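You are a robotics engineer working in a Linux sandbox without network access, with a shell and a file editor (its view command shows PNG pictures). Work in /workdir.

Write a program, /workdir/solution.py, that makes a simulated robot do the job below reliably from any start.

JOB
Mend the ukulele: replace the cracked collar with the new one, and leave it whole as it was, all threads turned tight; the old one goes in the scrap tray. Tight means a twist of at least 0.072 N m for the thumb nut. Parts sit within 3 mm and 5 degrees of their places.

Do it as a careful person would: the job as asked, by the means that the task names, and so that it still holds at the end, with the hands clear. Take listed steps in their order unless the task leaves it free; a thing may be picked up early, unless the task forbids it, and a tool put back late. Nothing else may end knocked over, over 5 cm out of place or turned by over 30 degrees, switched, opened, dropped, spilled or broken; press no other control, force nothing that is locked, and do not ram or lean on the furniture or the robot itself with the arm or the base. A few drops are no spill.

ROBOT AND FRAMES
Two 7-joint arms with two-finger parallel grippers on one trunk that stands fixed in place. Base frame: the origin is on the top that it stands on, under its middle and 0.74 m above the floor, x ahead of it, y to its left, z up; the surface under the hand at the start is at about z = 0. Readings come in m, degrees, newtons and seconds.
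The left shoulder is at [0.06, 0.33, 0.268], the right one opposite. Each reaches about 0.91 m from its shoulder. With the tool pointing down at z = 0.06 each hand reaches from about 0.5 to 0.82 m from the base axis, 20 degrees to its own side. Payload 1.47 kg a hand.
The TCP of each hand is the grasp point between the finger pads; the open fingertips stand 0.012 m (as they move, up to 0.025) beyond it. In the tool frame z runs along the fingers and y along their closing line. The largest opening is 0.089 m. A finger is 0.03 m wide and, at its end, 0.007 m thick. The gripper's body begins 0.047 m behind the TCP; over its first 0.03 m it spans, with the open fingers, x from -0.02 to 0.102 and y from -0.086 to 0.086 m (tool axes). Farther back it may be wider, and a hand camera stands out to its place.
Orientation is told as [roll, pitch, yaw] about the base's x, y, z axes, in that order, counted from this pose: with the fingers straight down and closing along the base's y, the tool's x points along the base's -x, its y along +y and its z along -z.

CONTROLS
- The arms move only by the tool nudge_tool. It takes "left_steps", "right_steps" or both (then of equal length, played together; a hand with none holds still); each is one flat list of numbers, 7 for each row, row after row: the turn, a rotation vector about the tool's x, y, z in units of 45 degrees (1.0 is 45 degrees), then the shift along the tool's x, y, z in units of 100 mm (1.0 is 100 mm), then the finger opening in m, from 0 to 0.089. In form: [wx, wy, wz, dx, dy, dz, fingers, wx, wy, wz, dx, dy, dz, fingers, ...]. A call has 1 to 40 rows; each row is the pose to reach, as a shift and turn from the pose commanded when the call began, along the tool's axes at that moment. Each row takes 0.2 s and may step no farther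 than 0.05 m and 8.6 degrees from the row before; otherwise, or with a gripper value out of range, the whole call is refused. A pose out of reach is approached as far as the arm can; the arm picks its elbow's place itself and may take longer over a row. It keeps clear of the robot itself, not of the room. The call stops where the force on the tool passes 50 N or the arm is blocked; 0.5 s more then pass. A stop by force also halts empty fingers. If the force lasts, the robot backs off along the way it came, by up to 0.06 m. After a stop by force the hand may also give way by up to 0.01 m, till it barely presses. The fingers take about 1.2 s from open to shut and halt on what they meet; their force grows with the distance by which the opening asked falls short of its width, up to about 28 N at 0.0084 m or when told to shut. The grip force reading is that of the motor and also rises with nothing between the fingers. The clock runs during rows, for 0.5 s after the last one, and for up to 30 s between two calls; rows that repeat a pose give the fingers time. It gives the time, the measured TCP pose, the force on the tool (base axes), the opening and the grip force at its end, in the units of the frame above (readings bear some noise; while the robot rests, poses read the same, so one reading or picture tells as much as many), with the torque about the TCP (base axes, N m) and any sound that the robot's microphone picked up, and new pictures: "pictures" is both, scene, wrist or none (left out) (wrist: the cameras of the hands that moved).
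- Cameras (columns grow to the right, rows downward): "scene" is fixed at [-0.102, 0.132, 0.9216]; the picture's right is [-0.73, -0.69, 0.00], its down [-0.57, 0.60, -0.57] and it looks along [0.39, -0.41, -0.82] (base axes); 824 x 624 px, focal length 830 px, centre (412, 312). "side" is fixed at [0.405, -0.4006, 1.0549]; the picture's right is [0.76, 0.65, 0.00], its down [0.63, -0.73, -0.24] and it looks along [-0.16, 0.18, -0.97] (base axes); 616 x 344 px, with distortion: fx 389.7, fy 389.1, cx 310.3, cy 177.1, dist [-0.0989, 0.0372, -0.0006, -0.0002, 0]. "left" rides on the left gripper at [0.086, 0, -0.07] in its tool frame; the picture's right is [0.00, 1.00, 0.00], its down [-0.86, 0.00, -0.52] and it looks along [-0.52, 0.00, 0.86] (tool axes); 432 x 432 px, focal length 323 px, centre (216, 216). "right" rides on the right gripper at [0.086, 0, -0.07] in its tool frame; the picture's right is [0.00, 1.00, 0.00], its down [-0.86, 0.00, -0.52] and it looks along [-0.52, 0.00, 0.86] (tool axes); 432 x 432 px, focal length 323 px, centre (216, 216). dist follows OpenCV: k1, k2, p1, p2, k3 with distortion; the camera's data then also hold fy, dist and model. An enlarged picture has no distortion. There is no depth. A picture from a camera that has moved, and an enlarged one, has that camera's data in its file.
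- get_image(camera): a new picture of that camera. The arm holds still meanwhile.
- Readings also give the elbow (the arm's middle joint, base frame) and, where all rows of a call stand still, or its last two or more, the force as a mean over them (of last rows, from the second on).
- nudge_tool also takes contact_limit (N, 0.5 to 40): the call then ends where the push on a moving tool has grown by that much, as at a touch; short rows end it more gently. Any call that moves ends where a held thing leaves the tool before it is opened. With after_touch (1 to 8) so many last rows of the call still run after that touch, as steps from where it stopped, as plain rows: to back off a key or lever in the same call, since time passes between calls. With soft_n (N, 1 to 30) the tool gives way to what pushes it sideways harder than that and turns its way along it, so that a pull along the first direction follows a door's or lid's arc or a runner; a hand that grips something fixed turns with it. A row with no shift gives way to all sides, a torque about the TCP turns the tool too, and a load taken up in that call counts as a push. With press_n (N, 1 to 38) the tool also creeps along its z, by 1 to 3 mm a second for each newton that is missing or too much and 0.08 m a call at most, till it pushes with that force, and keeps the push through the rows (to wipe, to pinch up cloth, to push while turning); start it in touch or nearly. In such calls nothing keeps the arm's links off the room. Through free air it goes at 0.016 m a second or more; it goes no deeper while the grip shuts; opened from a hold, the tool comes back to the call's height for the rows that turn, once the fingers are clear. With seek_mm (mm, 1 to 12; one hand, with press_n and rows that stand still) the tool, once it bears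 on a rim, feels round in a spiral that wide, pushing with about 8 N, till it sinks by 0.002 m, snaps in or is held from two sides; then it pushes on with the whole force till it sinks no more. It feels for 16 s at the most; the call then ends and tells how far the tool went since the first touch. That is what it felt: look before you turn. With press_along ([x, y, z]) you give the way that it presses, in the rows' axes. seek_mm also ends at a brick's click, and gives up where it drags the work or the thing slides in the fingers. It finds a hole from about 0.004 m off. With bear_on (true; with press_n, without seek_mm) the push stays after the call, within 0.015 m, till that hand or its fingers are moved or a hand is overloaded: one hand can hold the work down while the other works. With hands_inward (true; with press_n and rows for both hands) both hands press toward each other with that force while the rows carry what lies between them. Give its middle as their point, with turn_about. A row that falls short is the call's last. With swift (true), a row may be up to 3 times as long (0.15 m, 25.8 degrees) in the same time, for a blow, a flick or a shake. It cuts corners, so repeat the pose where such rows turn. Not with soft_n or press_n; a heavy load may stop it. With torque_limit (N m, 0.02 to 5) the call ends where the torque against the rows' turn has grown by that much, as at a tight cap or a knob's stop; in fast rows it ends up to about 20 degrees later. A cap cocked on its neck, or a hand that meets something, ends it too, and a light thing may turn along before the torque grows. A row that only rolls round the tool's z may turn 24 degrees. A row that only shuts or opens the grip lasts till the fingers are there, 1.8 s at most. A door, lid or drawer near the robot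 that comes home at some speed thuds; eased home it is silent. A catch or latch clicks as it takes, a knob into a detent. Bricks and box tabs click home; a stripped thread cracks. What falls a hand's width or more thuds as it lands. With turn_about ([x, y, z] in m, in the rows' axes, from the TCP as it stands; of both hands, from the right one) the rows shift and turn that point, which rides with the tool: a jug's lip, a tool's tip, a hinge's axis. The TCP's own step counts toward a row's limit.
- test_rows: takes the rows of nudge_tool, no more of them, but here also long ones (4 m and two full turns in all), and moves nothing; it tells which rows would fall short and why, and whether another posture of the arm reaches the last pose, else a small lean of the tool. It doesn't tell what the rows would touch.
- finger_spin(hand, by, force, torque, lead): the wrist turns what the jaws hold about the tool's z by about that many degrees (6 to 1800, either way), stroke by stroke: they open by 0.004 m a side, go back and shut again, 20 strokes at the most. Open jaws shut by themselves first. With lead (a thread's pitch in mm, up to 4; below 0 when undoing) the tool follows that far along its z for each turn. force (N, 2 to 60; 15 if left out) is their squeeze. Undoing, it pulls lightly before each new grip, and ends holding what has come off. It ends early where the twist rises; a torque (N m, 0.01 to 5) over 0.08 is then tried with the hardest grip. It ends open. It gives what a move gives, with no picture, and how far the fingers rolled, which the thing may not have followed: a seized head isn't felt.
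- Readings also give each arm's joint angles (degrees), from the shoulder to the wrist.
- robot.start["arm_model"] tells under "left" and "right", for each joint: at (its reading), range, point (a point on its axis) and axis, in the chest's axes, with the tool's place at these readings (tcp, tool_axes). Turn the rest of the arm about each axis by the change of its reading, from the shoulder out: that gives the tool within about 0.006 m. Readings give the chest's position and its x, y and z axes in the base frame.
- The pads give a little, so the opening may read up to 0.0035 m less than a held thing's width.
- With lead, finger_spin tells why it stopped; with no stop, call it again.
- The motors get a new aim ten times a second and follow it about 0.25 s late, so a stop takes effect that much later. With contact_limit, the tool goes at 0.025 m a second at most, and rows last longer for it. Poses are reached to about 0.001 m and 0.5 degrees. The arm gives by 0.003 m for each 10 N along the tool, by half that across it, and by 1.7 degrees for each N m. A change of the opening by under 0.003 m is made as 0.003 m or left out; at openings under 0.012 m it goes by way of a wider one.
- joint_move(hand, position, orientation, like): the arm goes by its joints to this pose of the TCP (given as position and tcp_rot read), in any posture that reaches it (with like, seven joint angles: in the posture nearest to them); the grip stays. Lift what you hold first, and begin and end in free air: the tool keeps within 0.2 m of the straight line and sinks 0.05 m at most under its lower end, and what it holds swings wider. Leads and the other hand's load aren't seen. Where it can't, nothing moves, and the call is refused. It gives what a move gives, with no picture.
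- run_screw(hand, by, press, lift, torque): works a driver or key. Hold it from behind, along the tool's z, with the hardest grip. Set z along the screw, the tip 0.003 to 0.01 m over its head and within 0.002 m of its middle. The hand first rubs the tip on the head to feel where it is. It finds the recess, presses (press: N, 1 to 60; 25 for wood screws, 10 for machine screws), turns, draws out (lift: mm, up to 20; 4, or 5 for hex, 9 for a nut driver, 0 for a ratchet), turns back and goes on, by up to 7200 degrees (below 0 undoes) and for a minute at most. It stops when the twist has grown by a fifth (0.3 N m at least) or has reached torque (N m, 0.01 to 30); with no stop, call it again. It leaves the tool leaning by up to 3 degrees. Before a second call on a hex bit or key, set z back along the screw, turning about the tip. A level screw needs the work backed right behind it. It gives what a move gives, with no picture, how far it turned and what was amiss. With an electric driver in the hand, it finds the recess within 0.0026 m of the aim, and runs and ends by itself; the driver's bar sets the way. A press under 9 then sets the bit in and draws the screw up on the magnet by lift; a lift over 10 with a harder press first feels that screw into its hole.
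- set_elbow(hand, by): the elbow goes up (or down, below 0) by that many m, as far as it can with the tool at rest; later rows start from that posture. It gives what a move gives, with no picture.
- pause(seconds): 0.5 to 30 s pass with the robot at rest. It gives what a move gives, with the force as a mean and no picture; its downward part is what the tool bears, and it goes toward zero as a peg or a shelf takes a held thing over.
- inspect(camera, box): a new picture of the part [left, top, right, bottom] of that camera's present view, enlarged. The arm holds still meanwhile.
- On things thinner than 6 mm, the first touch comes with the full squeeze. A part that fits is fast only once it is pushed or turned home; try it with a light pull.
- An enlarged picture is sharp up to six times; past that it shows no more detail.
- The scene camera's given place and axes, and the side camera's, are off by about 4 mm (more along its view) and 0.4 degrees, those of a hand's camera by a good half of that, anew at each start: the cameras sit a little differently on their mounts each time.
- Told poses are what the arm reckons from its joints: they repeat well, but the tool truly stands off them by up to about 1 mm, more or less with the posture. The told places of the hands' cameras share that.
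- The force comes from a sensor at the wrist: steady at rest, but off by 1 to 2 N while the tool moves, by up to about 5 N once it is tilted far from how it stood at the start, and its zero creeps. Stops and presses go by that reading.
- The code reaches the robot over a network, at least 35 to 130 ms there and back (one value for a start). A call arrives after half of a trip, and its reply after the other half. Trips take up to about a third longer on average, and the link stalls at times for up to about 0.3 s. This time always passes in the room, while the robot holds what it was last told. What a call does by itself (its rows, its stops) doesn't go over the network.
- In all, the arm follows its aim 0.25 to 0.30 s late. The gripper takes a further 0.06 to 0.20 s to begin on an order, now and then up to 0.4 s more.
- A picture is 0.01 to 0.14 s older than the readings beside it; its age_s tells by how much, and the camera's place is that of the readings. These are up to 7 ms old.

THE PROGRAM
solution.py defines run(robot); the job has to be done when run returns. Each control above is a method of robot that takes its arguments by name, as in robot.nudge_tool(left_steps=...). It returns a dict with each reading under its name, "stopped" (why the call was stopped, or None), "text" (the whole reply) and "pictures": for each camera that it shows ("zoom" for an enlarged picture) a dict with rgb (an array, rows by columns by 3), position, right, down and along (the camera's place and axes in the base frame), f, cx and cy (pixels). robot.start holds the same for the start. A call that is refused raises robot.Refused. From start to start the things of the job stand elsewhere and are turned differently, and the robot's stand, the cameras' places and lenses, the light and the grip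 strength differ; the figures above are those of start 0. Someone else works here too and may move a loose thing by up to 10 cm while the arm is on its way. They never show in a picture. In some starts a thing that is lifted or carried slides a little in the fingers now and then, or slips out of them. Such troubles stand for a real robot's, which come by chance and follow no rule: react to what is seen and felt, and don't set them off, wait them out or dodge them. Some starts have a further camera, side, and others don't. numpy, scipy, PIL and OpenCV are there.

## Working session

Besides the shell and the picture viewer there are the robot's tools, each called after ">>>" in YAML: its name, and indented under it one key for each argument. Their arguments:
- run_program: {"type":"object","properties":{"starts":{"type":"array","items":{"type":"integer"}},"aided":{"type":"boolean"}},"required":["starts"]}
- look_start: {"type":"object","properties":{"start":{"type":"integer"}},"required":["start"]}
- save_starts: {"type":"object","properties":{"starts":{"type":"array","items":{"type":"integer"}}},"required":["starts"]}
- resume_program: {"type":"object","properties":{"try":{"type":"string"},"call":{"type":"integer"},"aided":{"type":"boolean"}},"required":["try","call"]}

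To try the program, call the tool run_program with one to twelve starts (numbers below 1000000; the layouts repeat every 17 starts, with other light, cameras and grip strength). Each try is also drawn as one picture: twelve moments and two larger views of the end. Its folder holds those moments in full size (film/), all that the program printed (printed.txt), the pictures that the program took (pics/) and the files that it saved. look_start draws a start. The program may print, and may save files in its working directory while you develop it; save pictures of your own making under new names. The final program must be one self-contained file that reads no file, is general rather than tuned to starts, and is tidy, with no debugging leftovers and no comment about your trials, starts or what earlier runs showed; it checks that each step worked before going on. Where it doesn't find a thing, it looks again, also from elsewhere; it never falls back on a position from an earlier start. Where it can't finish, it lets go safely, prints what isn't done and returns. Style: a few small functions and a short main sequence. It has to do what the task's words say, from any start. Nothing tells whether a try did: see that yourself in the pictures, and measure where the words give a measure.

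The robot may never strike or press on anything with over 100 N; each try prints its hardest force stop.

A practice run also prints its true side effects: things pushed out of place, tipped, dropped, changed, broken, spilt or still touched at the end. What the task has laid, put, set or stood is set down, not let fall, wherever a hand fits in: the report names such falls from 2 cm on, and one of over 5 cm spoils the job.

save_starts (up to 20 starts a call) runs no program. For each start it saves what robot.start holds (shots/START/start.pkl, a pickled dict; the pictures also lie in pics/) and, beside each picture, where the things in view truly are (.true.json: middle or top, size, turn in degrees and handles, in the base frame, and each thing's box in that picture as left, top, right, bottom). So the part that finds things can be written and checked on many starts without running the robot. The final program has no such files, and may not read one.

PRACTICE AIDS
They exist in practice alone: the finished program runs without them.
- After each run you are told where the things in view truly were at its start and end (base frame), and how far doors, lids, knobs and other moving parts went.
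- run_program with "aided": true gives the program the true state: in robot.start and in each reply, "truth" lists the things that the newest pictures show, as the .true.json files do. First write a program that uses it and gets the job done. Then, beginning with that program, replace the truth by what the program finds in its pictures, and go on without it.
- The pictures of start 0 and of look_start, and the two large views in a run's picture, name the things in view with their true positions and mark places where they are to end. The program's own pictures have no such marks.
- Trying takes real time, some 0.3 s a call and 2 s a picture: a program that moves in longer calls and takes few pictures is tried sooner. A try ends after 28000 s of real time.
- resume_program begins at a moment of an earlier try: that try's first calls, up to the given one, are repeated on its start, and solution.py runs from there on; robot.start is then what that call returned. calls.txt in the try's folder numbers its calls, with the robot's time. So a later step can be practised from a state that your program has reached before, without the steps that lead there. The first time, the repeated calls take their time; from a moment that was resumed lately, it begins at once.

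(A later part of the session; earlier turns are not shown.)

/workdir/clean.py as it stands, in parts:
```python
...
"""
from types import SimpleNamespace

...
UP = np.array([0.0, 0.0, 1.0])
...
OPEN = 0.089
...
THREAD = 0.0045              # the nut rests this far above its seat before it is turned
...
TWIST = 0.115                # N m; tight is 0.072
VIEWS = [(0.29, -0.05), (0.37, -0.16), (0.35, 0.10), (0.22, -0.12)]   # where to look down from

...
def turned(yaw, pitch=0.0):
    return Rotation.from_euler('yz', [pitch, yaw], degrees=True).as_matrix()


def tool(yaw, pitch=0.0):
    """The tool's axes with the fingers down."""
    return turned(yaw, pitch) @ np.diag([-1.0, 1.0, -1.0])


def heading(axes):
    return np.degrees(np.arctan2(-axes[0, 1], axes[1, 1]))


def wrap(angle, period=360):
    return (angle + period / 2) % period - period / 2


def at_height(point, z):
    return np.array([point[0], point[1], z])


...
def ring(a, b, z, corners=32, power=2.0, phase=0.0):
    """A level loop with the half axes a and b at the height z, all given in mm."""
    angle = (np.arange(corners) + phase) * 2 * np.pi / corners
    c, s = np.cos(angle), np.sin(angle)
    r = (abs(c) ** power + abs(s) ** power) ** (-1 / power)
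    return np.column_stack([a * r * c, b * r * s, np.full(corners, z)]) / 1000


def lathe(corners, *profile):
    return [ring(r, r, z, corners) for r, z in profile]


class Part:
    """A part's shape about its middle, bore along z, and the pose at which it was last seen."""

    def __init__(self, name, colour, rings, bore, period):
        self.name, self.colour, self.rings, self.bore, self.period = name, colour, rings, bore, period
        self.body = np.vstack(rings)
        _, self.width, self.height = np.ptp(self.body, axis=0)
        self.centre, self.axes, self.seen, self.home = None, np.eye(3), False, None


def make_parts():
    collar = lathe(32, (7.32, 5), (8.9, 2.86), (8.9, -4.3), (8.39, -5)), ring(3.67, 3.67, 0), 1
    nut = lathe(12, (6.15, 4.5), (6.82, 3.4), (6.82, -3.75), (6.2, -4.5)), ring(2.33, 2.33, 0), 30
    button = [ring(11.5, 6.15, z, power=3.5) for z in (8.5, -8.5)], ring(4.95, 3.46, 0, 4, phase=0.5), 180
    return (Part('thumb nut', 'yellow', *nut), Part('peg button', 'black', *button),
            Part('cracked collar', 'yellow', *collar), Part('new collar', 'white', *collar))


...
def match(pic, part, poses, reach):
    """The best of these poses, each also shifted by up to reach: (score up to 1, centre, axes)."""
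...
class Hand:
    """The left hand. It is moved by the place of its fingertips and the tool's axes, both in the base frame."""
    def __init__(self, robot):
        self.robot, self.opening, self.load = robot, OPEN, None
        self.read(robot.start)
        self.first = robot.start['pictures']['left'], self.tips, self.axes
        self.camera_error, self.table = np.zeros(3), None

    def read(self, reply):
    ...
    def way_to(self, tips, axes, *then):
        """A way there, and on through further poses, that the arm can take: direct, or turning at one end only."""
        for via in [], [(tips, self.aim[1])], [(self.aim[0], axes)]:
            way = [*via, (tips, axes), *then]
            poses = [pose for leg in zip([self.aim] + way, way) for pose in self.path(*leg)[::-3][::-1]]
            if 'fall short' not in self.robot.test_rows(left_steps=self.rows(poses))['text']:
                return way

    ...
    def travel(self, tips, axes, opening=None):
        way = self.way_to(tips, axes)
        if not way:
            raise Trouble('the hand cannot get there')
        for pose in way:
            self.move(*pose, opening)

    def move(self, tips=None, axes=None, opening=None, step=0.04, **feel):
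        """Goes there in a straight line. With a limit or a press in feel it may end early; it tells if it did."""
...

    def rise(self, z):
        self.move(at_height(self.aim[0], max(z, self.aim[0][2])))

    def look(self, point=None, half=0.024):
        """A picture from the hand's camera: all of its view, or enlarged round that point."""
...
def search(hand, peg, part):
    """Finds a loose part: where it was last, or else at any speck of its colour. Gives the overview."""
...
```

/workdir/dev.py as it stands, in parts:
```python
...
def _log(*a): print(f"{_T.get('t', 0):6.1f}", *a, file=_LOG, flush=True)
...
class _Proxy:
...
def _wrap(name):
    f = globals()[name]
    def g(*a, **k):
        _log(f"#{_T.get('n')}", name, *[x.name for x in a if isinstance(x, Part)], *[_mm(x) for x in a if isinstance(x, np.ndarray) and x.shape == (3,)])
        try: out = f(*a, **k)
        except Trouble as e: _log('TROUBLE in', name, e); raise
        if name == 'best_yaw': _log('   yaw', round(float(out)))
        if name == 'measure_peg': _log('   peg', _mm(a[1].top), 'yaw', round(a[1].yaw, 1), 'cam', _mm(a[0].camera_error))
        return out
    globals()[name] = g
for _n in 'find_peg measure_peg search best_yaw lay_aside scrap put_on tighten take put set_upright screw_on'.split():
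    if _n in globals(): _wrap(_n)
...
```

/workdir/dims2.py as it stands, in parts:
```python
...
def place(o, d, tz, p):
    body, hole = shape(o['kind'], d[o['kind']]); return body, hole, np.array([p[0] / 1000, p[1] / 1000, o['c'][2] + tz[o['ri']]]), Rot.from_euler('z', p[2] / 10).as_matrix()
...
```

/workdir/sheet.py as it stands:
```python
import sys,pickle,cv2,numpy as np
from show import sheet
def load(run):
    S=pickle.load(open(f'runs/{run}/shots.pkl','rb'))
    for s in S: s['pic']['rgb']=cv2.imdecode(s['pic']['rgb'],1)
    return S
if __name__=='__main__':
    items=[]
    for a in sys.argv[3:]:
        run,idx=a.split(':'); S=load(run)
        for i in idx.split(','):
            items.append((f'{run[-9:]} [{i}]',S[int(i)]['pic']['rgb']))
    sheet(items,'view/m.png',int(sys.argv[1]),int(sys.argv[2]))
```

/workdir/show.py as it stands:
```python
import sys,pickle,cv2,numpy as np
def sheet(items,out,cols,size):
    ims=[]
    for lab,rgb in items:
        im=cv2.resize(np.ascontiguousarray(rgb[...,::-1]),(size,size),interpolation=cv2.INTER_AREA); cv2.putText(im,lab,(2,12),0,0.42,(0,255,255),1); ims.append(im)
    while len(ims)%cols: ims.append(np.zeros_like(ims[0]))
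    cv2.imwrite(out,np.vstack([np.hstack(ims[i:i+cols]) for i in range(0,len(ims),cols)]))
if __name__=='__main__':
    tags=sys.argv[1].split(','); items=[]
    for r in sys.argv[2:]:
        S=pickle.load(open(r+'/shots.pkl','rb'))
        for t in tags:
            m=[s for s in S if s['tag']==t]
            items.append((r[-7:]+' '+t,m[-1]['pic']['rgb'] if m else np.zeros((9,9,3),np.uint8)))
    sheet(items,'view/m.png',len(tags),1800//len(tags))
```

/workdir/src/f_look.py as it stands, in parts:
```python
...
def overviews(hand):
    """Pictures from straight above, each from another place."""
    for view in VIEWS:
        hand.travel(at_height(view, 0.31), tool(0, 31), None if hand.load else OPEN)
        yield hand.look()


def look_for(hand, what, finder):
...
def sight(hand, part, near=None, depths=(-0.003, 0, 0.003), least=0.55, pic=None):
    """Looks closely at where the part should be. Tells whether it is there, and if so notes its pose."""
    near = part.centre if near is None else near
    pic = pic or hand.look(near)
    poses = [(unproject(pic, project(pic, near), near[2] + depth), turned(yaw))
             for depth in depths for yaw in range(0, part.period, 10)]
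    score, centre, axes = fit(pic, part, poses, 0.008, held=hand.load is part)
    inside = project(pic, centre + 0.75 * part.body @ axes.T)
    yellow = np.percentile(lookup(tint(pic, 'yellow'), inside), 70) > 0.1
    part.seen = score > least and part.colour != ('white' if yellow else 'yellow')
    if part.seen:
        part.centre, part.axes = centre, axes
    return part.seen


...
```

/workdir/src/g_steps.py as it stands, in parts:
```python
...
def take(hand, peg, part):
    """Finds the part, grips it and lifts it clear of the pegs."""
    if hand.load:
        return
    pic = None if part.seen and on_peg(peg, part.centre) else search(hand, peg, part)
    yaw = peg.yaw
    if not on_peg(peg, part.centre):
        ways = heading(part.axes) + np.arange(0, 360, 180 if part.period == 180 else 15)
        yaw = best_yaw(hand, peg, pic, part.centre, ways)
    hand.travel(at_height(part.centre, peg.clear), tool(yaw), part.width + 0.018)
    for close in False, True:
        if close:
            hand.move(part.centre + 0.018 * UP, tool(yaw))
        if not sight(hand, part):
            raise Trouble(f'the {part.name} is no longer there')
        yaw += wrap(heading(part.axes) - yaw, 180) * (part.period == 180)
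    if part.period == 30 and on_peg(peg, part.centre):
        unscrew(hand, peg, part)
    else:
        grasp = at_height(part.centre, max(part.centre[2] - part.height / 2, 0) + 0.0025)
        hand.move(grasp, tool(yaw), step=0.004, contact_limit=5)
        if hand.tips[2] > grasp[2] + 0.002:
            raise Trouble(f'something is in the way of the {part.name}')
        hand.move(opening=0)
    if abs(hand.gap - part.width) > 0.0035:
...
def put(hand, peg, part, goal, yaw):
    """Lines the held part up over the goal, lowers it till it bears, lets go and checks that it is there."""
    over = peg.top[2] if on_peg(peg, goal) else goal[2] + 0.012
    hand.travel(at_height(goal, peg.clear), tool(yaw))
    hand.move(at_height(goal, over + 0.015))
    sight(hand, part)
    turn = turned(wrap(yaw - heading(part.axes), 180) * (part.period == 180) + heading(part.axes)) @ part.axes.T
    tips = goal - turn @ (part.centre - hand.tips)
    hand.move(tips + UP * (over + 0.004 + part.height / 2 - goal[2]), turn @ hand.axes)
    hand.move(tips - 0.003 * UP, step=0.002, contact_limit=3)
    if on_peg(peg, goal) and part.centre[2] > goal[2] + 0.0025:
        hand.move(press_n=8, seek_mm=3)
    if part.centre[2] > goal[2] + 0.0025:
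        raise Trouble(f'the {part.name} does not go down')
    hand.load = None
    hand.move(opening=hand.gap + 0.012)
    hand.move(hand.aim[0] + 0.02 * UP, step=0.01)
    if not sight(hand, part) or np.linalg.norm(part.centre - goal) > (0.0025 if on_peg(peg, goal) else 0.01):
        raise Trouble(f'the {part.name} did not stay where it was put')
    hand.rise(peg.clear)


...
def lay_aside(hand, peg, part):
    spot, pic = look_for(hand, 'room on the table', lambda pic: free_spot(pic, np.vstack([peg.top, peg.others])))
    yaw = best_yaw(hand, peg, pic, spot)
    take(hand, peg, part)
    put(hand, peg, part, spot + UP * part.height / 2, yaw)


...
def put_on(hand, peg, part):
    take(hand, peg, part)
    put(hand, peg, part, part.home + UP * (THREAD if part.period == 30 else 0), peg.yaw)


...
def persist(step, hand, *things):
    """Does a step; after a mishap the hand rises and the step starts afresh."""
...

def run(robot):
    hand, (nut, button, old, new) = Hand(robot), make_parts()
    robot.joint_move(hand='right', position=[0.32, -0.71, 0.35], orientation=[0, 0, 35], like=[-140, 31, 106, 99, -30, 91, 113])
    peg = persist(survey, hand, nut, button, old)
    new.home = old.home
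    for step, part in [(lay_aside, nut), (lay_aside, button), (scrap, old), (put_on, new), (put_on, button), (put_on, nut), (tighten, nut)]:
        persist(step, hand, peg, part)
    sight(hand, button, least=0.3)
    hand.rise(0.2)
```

View /workdir/view/m.png

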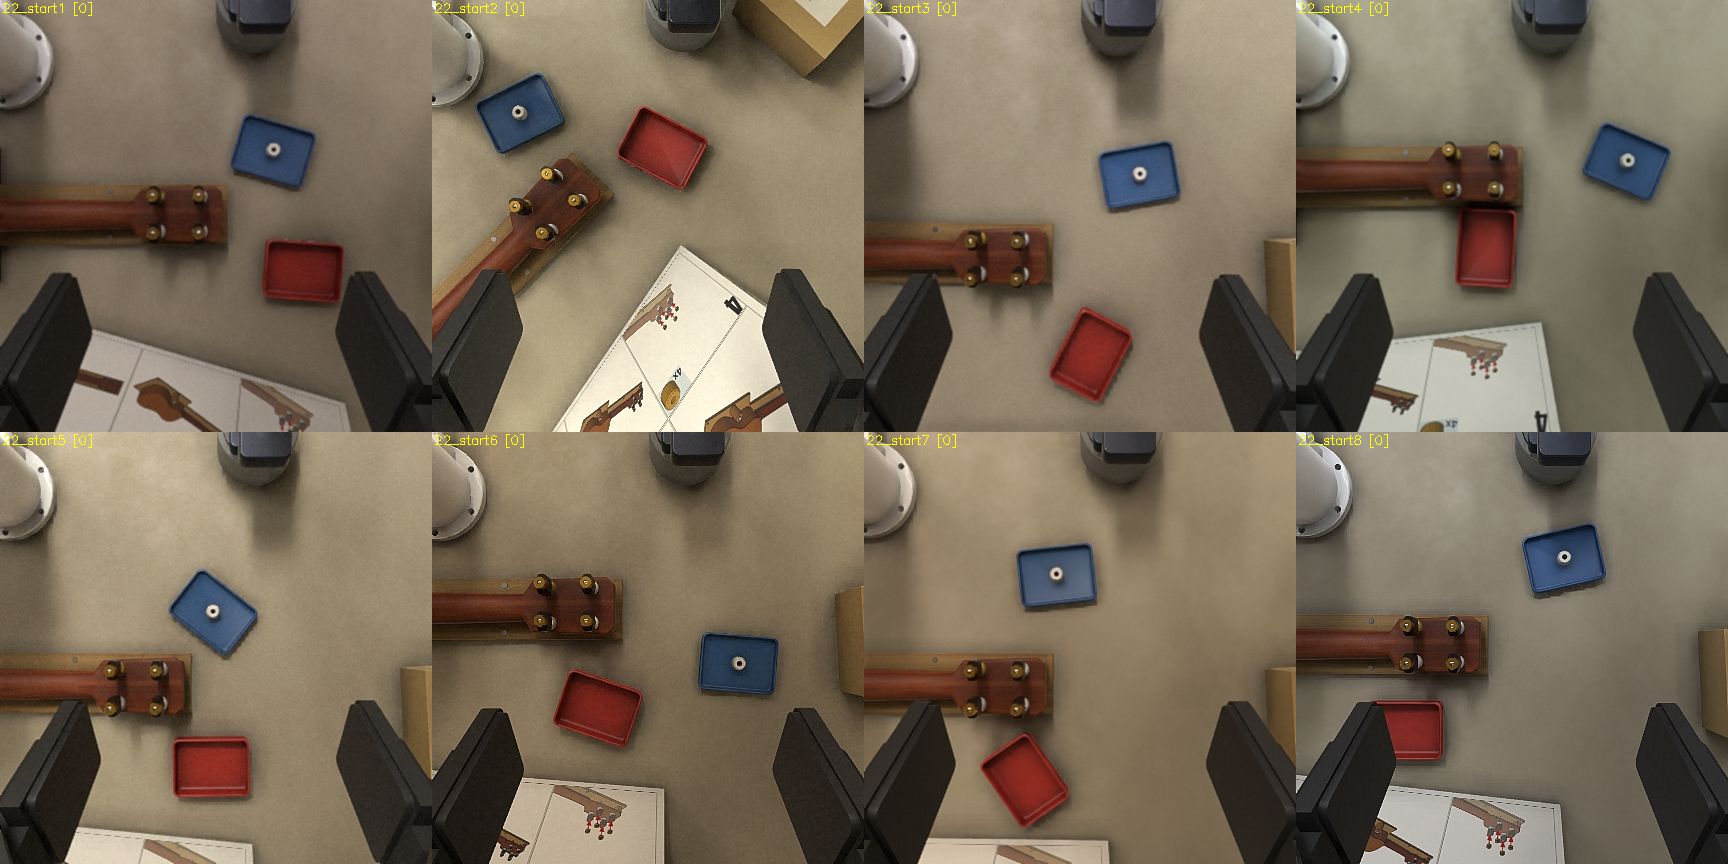

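```bash
cd /workdir; grep -v " J \[" runs/022_start2/log.txt | grep -v test_rows | sed -n '40,200p' | cut -c1-190 | grep -n -B4 -A14 TROUBLE | head -70; for i in 1 2 3 4 5 6 7; do grep "finger_spin" runs/022_start$i/log.txt | tail -2 | cut -c1-8,100-250; tail -3 runs/022_start$i/log.txt | head -2| cut -c1-150; done
```

```text
50- 361.9   #160 [38] sight peg button  True 0.88 [360.7, -109.9, 9.1] yaw 0.5 tilt 0.0 
51- 365.1   #162 [39] sight peg button  True 0.94 [360.6, -109.8, 9.0] yaw 0.5 tilt 0.0 
52- 369.3 #163 nudge_tool {'contact_limit': 5}  [360.4, -110.5, 28.9] [0.2, 0.3, -179.5] gap 0.0296 F [0.0, 0.4, 0.2] 
53- 372.6 #165 nudge_tool {}  [359.6, -110.3, 79.9] [0.0, 0.1, -179.5] gap 0.0 F [-0.1, 0.2, 0.0] stopped in row 6 (left hand): the held thing left the tool; 
54: 372.6 TROUBLE in take the peg button slipped out
55: 372.6 TROUBLE in put_on the peg button slipped out
56- 373.8 #166 put_on peg button
57- 373.8 #166 take peg button
58- 373.8 #166 search peg button
59- 379.2   #170 [41] sight peg button  True 0.9 [359.5, -110.8, 8.4] yaw 1.0 tilt 0.0 
60- 379.2 #170 best_yaw [359.5, -110.8, 8.4]
61- 379.2    yaw 181
62- 387.2   #174 [42] sight peg button  True 0.91 [360.7, -111.4, 8.7] yaw 1.4 tilt 0.0 
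63- 391.6   #176 [43] sight peg button  True 0.92 [360.7, -111.3, 9.5] yaw 1.2 tilt 0.0 
64- 396.8 #177 nudge_tool {'contact_limit': 5}  [360.9, -111.3, 29.3] [-0.2, 0.2, -179.0] gap 0.0301 F [0.0, 0.2, 0.2] 
65- 401.1 #179 put peg button [258.6, -196.3, 60.4]
66- 406.3   #183 [44] sight peg button held True 0.79 [259.4, -196.2, 98.2] yaw 45.2 tilt 0.1 [-1.0, -0.4, -5.2]
67- 414.3 #185 nudge_tool {'contact_limit': 3}  [257.4, -197.0, 81.3] [0.0, 0.1, 44.9] gap 0.0125 F [-0.2, 0.6, 0.9] stopped in row 18 (left hand): the force on the tool changed
68- 417.1   #188 [45] sight peg button  True 0.83 [258.3, -196.4, 61.0] yaw 45.1 tilt 0.0 
69- 421.0 #189 put_on thumb nut
 595.7 #0 [244.2, -121.2, 99.0] [0.5, 0.0, 0.2] gap 0.0199 F [-0.1, -0.7, -0.7] 
 612.4 # [242.9, -121.5, 98.7] [-0.1, -0.2, 16.7] gap 0.0199 F [-0.3, -0.5, -0.6] the twist at the wrist rose to the torque asked for
 614.6   #199 [51] sight thumb nut  True 0.8 [242.9, -121.3, 73.6] yaw -5.4 tilt 0.0 
 614.6   #200 [52] sight peg button  True 0.69 [239.4, -121.5, 66.8] yaw -2.2 tilt 0.0 
 643.5 #0 [257.8, -195.7, 97.7] [-0.1, 0.2, 43.8] gap 0.02 F [0.3, 0.4, 0.4] 
 660.2 # [258.7, -195.6, 99.2] [0.0, 0.2, 31.5] gap 0.02 F [0.2, 0.5, 0.5] the twist at the wrist rose to the torque asked for
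 662.4   #238 [59] sight thumb nut  True 0.81 [258.5, -195.8, 73.4] yaw 10.0 tilt 0.0 
 662.4   #239 [60] sight peg button  True 0.71 [256.4, -198.4, 66.0] yaw 41.9 tilt 0.0 
 596.7 #0 [294.0, -171.0, 98.5] [0.0, 0.1, -1.0] gap 0.0212 F [-0.1, -0.1, 0.3] 
 610.5 #[295.6, -171.2, 99.2] [0.0, 0.1, -10.2] gap 0.0208 F [-0.3, -0.2, 0.5] the twist at the wrist rose to the torque asked for
 612.7   #203 [52] sight thumb nut  True 0.82 [294.7, -170.3, 74.2] yaw 22.6 tilt 0.0 
 612.7   #204 [53] sight peg button  True 0.7 [292.7, -169.9, 65.1] yaw 1.3 tilt 0.0 
 619.8 #0 [194.3, -121.3, 97.3] [0.4, -0.1, 0.0] gap 0.0199 F [-0.1, 0.4, -0.3] 
 633.6 #[193.8, -121.1, 99.0] [-0.1, 0.2, -8.7] gap 0.0199 F [-0.2, 0.8, -0.2] the twist at the wrist rose to the torque asked for
 635.9   #198 [51] sight thumb nut  True 0.8 [193.6, -121.0, 73.5] yaw -0.4 tilt 0.0 
 635.9   #199 [52] sight peg button  True 0.69 [189.3, -121.3, 67.5] yaw -1.3 tilt 0.0 
 590.8 #0 [293.8, -171.0, 98.0] [-0.2, -0.2, -0.5] gap 0.0212 F [0.1, -0.2, -0.3] 
 607.8 # [293.9, -171.1, 98.6] [0.1, 0.1, 14.1] gap 0.0209 F [-0.3, 0.4, -0.6] the twist at the wrist rose to the torque asked for
 610.0   #204 [53] sight thumb nut  True 0.82 [293.4, -171.2, 73.8] yaw 16.1 tilt 0.0 
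 610.0   #205 [54] sight peg button  True 0.72 [290.1, -171.3, 66.8] yaw -0.2 tilt 0.0 
 578.5 #0 [193.4, -171.4, 98.5] [0.4, 0.0, -0.1] gap 0.0199 F [-0.1, 0.2, 0.1] 
 617.4 #0 [193.6, -171.3, 97.7] [0.2, -0.2, 45.5] gap 0.0199 F [-0.2, -0.3, 0.3] the twist at the wrist rose to the torque asked for
 620.4   #198 [51] sight thumb nut  True 0.82 [194.8, -170.5, 73.5] yaw 1.0 tilt 0.0 
 620.4   #199 [52] sight peg button  True 0.71 [191.4, -170.2, 66.3] yaw -0.8 tilt 0.0 
 605.2 #0 [294.4, -171.6, 98.8] [0.4, 0.1, -0.5] gap 0.02 F [0.0, 0.3, 0.2] 
 619.8 # [293.6, -171.2, 100.0] [0.2, -0.1, -26.5] gap 0.02 F [0.0, 0.2, 0.3] the twist at the wrist rose to the torque asked for
 622.4   #201 [53] sight thumb nut  True 0.82 [294.7, -171.0, 74.3] yaw 23.0 tilt 0.0 
 622.4   #202 [54] sight peg button  True 0.7 [293.1, -171.1, 65.2] yaw 0.1 tilt 0.0 
```

```bash
cd /workdir; grep -v " J \[" runs/022_start2/log.txt | grep -v test_rows | cut -c1-190 | grep -B4 -A14 TROUBLE | head -24; cat > t_yaw.py <<'EOF'
import numpy as np,re,sys
from clean import *
from sheet import load
nut,button,old,new=make_parts()
for i in range(1,8):
    run=f'022_start{i}'; S=load(run); pic=S[-1]['pic']
    m=re.search(r'peg \[(.*?)\] yaw (\S+)',open(f'runs/{run}/log.txt').read())
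    top=np.array(eval(m.group(1)))/1000; yaw=float(m.group(2))
    home=top-UP*(0.009+0.0085)
    nc=S[-2]['fits'][-1][3]
    for h in home, at_height(nc,nc[2]-0.013):
      for reach in 0.0008,0.0016:
        s,c,a=match(pic,button,[(h,turned(yaw+d)) for d in np.arange(-15,15.1,1)],reach)
        print(i,round(s,2),round(wrap(heading(a)-yaw,180),1),np.round((c-home)*1000,1),end=' | ')
    print()
EOF
python3 t_yaw.py; python3 sheet.py 4 432 022_start{1,2,3,4}:-1
```

```text
 155.0   #41 [11] sight thumb nut  True 0.85 [258.5, -196.1, 76.1] yaw 9.9 tilt 0.0 
 215.5 #43 finger_spin {'hand': 'left', 'by': -720, 'lead': -0.7, 'force': 30} -720.0 [258.2, -195.8, 106.7] [-0.2, 0.4, -134.5] gap 0.0136 F [-0.1, 0.4, 0.0] it has come off its thread and 
 216.7 #44 put thumb nut [380.0, -130.0, 4.5]
 218.8 #46 nudge_tool {}  [380.3, -129.7, 125.4] [-0.1, 0.1, -179.9] gap 0.0 F [0.0, 0.2, 0.3] stopped in row 7 (left hand): the held thing left the tool; 
 218.8 TROUBLE in put the thumb nut slipped out
 218.8 TROUBLE in lay_aside the thumb nut slipped out
 219.7 #47 lay_aside thumb nut
 225.0 #50 best_yaw [410.0, -160.0, 0.0]
 225.0    yaw 285
 225.0 #51 take thumb nut
 225.0 #51 search thumb nut
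 226.3   #55 [14] sight thumb nut  True 0.89 [350.7, -147.7, -2.9] yaw 12.6 tilt 0.0 
 226.3 #55 best_yaw [350.7, -147.7, -2.9]
 226.3    yaw 208
 233.1   #59 [15] sight thumb nut  True 0.94 [349.7, -146.1, 2.8] yaw 19.8 tilt 0.0 
 234.9   #61 [16] sight thumb nut  True 0.94 [349.4, -146.5, 3.6] yaw 22.4 tilt 0.0 
 237.4 #62 nudge_tool {'contact_limit': 5}  [349.1, -146.3, 28.1] [0.1, -0.1, -152.6] gap 0.0317 F [-0.1, 0.1, -0.1] 
 241.8 #64 put thumb nut [410.0, -160.0, 4.5]
 245.8   #68 [17] sight thumb nut held True 0.84 [410.7, -159.5, 33.5] yaw -1.0 tilt 0.7 [-0.2, 0.3, -1.9]
 250.4 #70 nudge_tool {'contact_limit': 3}  [409.7, -160.0, 28.0] [0.1, -0.7, -75.2] gap 0.0136 F [-0.1, 0.0, 0.5] stopped in row 13 (left hand): the force on the tool changed
--
 361.9   #160 [38] sight peg button  True 0.88 [360.7, -109.9, 9.1] yaw 0.5 tilt 0.0 
 365.1   #162 [39] sight peg button  True 0.94 [360.6, -109.8, 9.0] yaw 0.5 tilt 0.0 
 369.3 #163 nudge_tool {'contact_limit': 5}  [360.4, -110.5, 28.9] [0.2, 0.3, -179.5] gap 0.0296 F [0.0, 0.4, 0.2] 
1 0.64 -1.0 [0.5 0.  0. ] | 1 0.64 -1.0 [0.5 0.  0. ] | 1 0.63 1.0 [0.2 0.3 0.3] | 1 0.63 1.0 [0.2 0.3 0.3] | 
2 0.64 0.0 [0.4 1.  0. ] | 2 0.64 0.0 [0.4 1.  0. ] | 2 0.65 -1.0 [0.5 0.5 0. ] | 2 0.65 -1.0 [0.5 0.5 0. ] | 
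3 0.63 -2.0 [ 0.5 -0.   0. ] | 3 0.63 -2.0 [ 0.5 -0.   0. ] | 3 0.66 -2.0 [0.6 0.2 0.1] | 3 0.66 -2.0 [0.6 0.2 0.1] | 
4 0.62 1.0 [0.5 0.4 0. ] | 4 0.62 1.0 [0.5 0.4 0. ] | 4 0.62 1.0 [0.6 0.4 0.2] | 4 0.62 1.0 [0.6 0.4 0.2] | 
5 0.62 0.0 [1. 0. 0.] | 5 0.62 0.0 [1. 0. 0.] | 5 0.65 1.0 [ 0.5 -0.2  0.5] | 5 0.65 1.0 [ 0.5 -0.2  0.5] | 
6 0.59 2.0 [1.  0.4 0. ] | 6 0.61 -1.0 [ 2.  0. -0.] | 6 0.59 2.0 [0.6 0.7 0.2] | 6 0.59 0.0 [ 2.  -0.1  0.2] | 
7 0.61 2.0 [ 1. -0.  0.] | 7 0.68 -1.0 [ 1.4 -0.   0. ] | 7 0.69 0.0 [ 1.3 -0.1  0.3] | 7 0.69 0.0 [ 1.3 -0.1  0.3] | 
```

View /workdir/view/m.png

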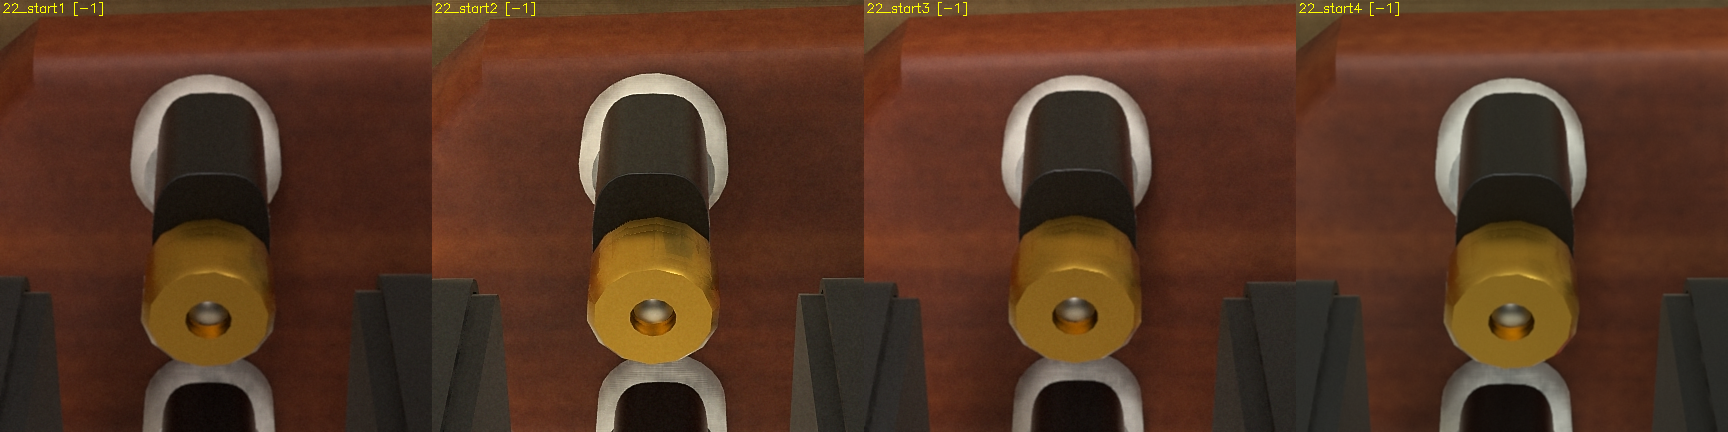

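View /workdir/runs/022_start2/film.png

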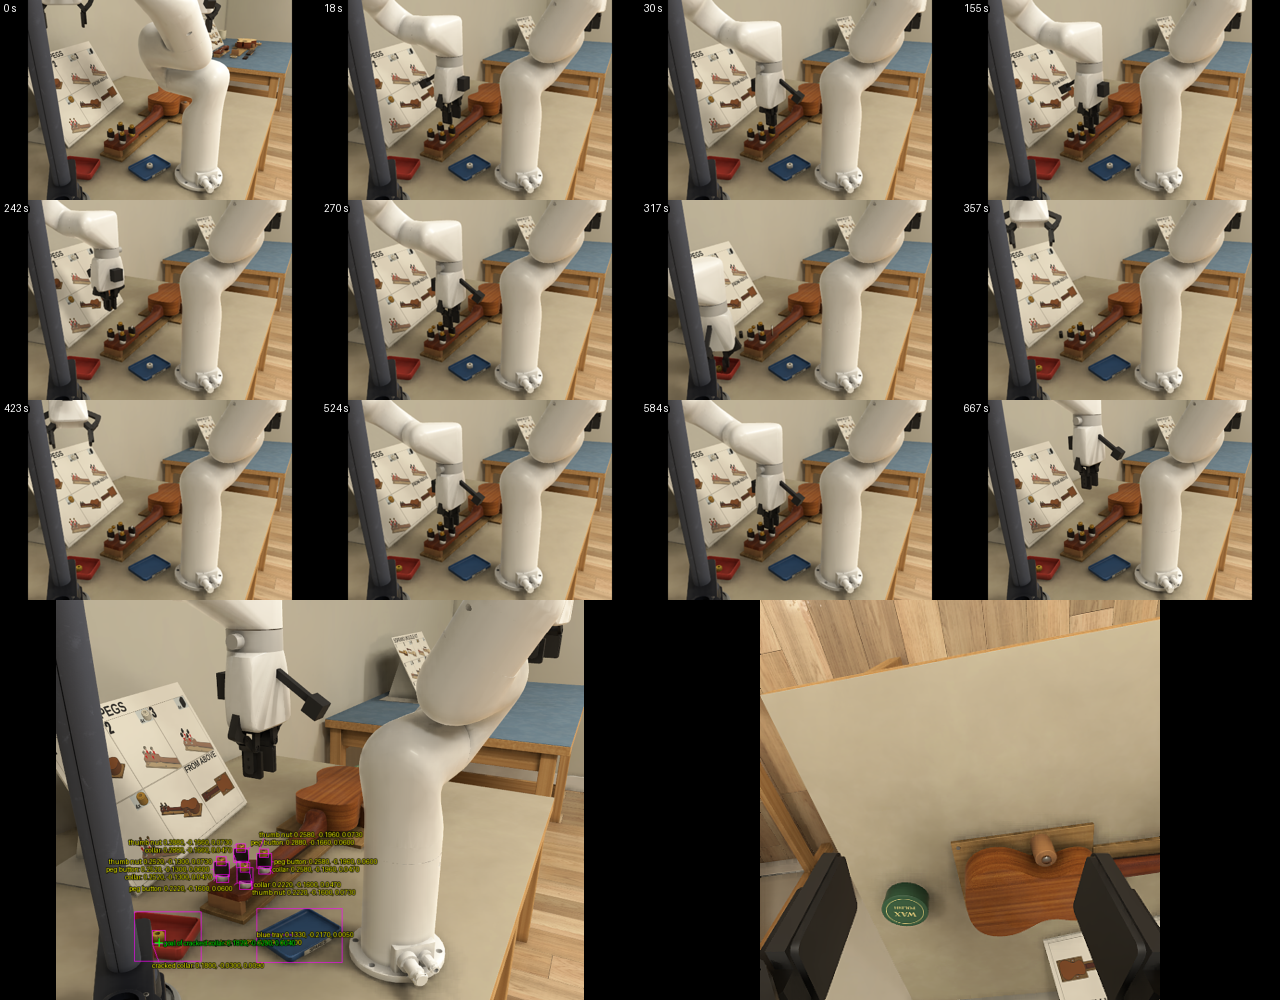

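```bash
cd /workdir; python3 - <<'EOF'
p='src/a_head.py'; s=open(p).read()
s=s.replace("VIEWS = [(0.29, -0.05), (0.37, -0.16), (0.35, 0.10), (0.22, -0.12)]   # where to look down from",
"VIEWS = [(0.29, -0.05), (0.29, -0.15), (0.35, 0.06), (0.2, -0.02)]   # where to look down from")
open(p,'w').write(s)

p='src/b_parts.py'; s=open(p).read()
s=s.replace("""    def __init__(self, name, colour, rings, bore, period):
        self.name, self.colour, self.rings, self.bore, self.period = name, colour, rings, bore, period
""","""    def __init__(self, name, colour, rings, bore, keyed=False, threaded=False):
        self.name, self.colour, self.rings, self.bore = name, colour, rings, bore
        self.keyed, self.threaded = keyed, threaded
        self.yaws = range(0, 180 if keyed else 360 // len(rings[0]), 10)[:None if keyed or threaded else 1]
""")
s=s[:s.index("def make_parts")]+'''def make_parts():
    nut = lathe(12, (6.15, 4.5), (6.82, 3.4), (6.82, -3.75), (6.2, -4.5)), ring(2.33, 2.33, 0)
    button = [ring(11.5, 6.15, z, power=3.5) for z in (8.5, -8.5)], ring(4.95, 3.46, 0, 4, phase=0.5)
    collar = lathe(36, (7.32, 5), (8.9, 2.86), (8.9, -4.3), (8.39, -5)), ring(3.67, 3.67, 0)
    return (Part('thumb nut', 'yellow', *nut, threaded=True), Part('peg button', 'black', *button, keyed=True),
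            Part('cracked collar', 'yellow', *collar), Part('new collar', 'white', *collar))
'''
s=s.replace("[:None if keyed or threaded else 1]","   # those that look unlike")
open(p,'w').write(s)

p='src/f_look.py'; s=open(p).read()
s=s.replace("""    for view in VIEWS:
        hand.travel(at_height(view, 0.31), tool(0, 31), None if hand.load else OPEN)
        yield hand.look()
""","""    for view in VIEWS:
        if hand.way_to(at_height(view, 0.31), tool(0, 31)):
            hand.travel(at_height(view, 0.31), tool(0, 31), None if hand.load else OPEN)
            yield hand.look()
""")
s=s.replace("for yaw in range(0, part.period, 10)]","for yaw in part.yaws]")
s+='''

def askew(hand, peg, button):
    """Whether the button under the nut is turned from its place."""
    poses = [(button.home, turned(peg.yaw + turn)) for turn in range(-20, 21)]
    return abs(wrap(heading(match(hand.look(button.home), button, poses, 0.0016)[2]) - peg.yaw)) > 4.5
'''
open(p,'w').write(s)

p='src/g_steps.py'; s=open(p).read()
s=s.replace("180 if part.period == 180 else 15","180 if part.keyed else 15").replace("(part.period == 180)","part.keyed").replace("part.period == 30 and","part.threaded and").replace("(THREAD if part.period == 30 else 0)","THREAD * part.threaded")
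s=s[:s.index("def run(")]+'''def let_go(hand, peg):
    """Sets down what the hand still holds, on the table if it can, and withdraws."""
    with suppress(Trouble):
        if hand.load:
            lay_aside(hand, peg, hand.load)
    with suppress(Trouble):
        if hand.load:
            hand.move(at_height(hand.aim[0], 0), step=0.004, contact_limit=3)
            hand.release()
    with suppress(Trouble):
        hand.rise(0.2)


def run(robot):
    hand, peg = Hand(robot), None
    nut, button, old, new = make_parts()
    rebuild = [(put_on, button), (put_on, nut), (tighten, nut)]
    steps = [(lay_aside, nut), (lay_aside, button), (scrap, old), (put_on, new), *rebuild]
    repair = [(lay_aside, nut), *rebuild]
    try:
        robot.joint_move(hand='right', **PARKED)
        peg = persist(survey, hand, nut, button, old)
        new.home = old.home
        while steps:
            persist(steps[0][0], hand, peg, steps[0][1])
            del steps[0]
            if not steps and askew(hand, peg, button):
                print('the peg button sits askew')
                steps, repair = repair, []
    except (Trouble, robot.Refused) as trouble:
        print(f'{trouble}. Not done:', ', '.join(f'{step.__name__} {part.name}' for step, part in steps))
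    let_go(hand, peg)
'''
s=s.replace("""    hand.load = None
    hand.move(opening=hand.gap + 0.012)
""","""    hand.release()
""")
open(p,'w').write(s)

p='src/e_hand.py'; s=open(p).read()
s=s.replace("""    def rise(self, z):""","""    def release(self):
        self.load = None
        self.move(opening=self.gap + 0.012)

    def rise(self, z):""")
open(p,'w').write(s)
p='src/a_head.py'; s=open(p).read()
s=s.replace("from types import","from contextlib import suppress\nfrom types import")
s=s.replace("VIEWS =","PARKED = dict(position=[0.32, -0.71, 0.35], orientation=[0, 0, 35], like=[-140, 31, 106, 99, -30, 91, 113])\nVIEWS =")
open(p,'w').write(s)

p='dev.py'; s=open(p).read()
s=s.replace("        if name == 'best_yaw'","        if name == 'askew': _log('   askew', out)\n        if name == 'best_yaw'").replace("set_upright screw_on","set_upright askew let_go")
s=s.replace("        try: out = f(*a, **k)","        try: out = f(*a, **k)").replace("    globals()[name] = g","    g.__name__ = name; globals()[name] = g")
open(p,'w').write(s)
EOF
./build.sh; python3 -c "
from clean import *
for p in make_parts(): print(p.name,p.yaws,p.width,p.height)"
```

```text
649 clean.py
thumb nut range(0, 30, 10) 0.013640000000000001 0.009
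peg button range(0, 180, 10) 0.0123 0.017
cracked collar range(0, 10, 10) 0.0178 0.01
new collar range(0, 10, 10) 0.0178 0.01
```

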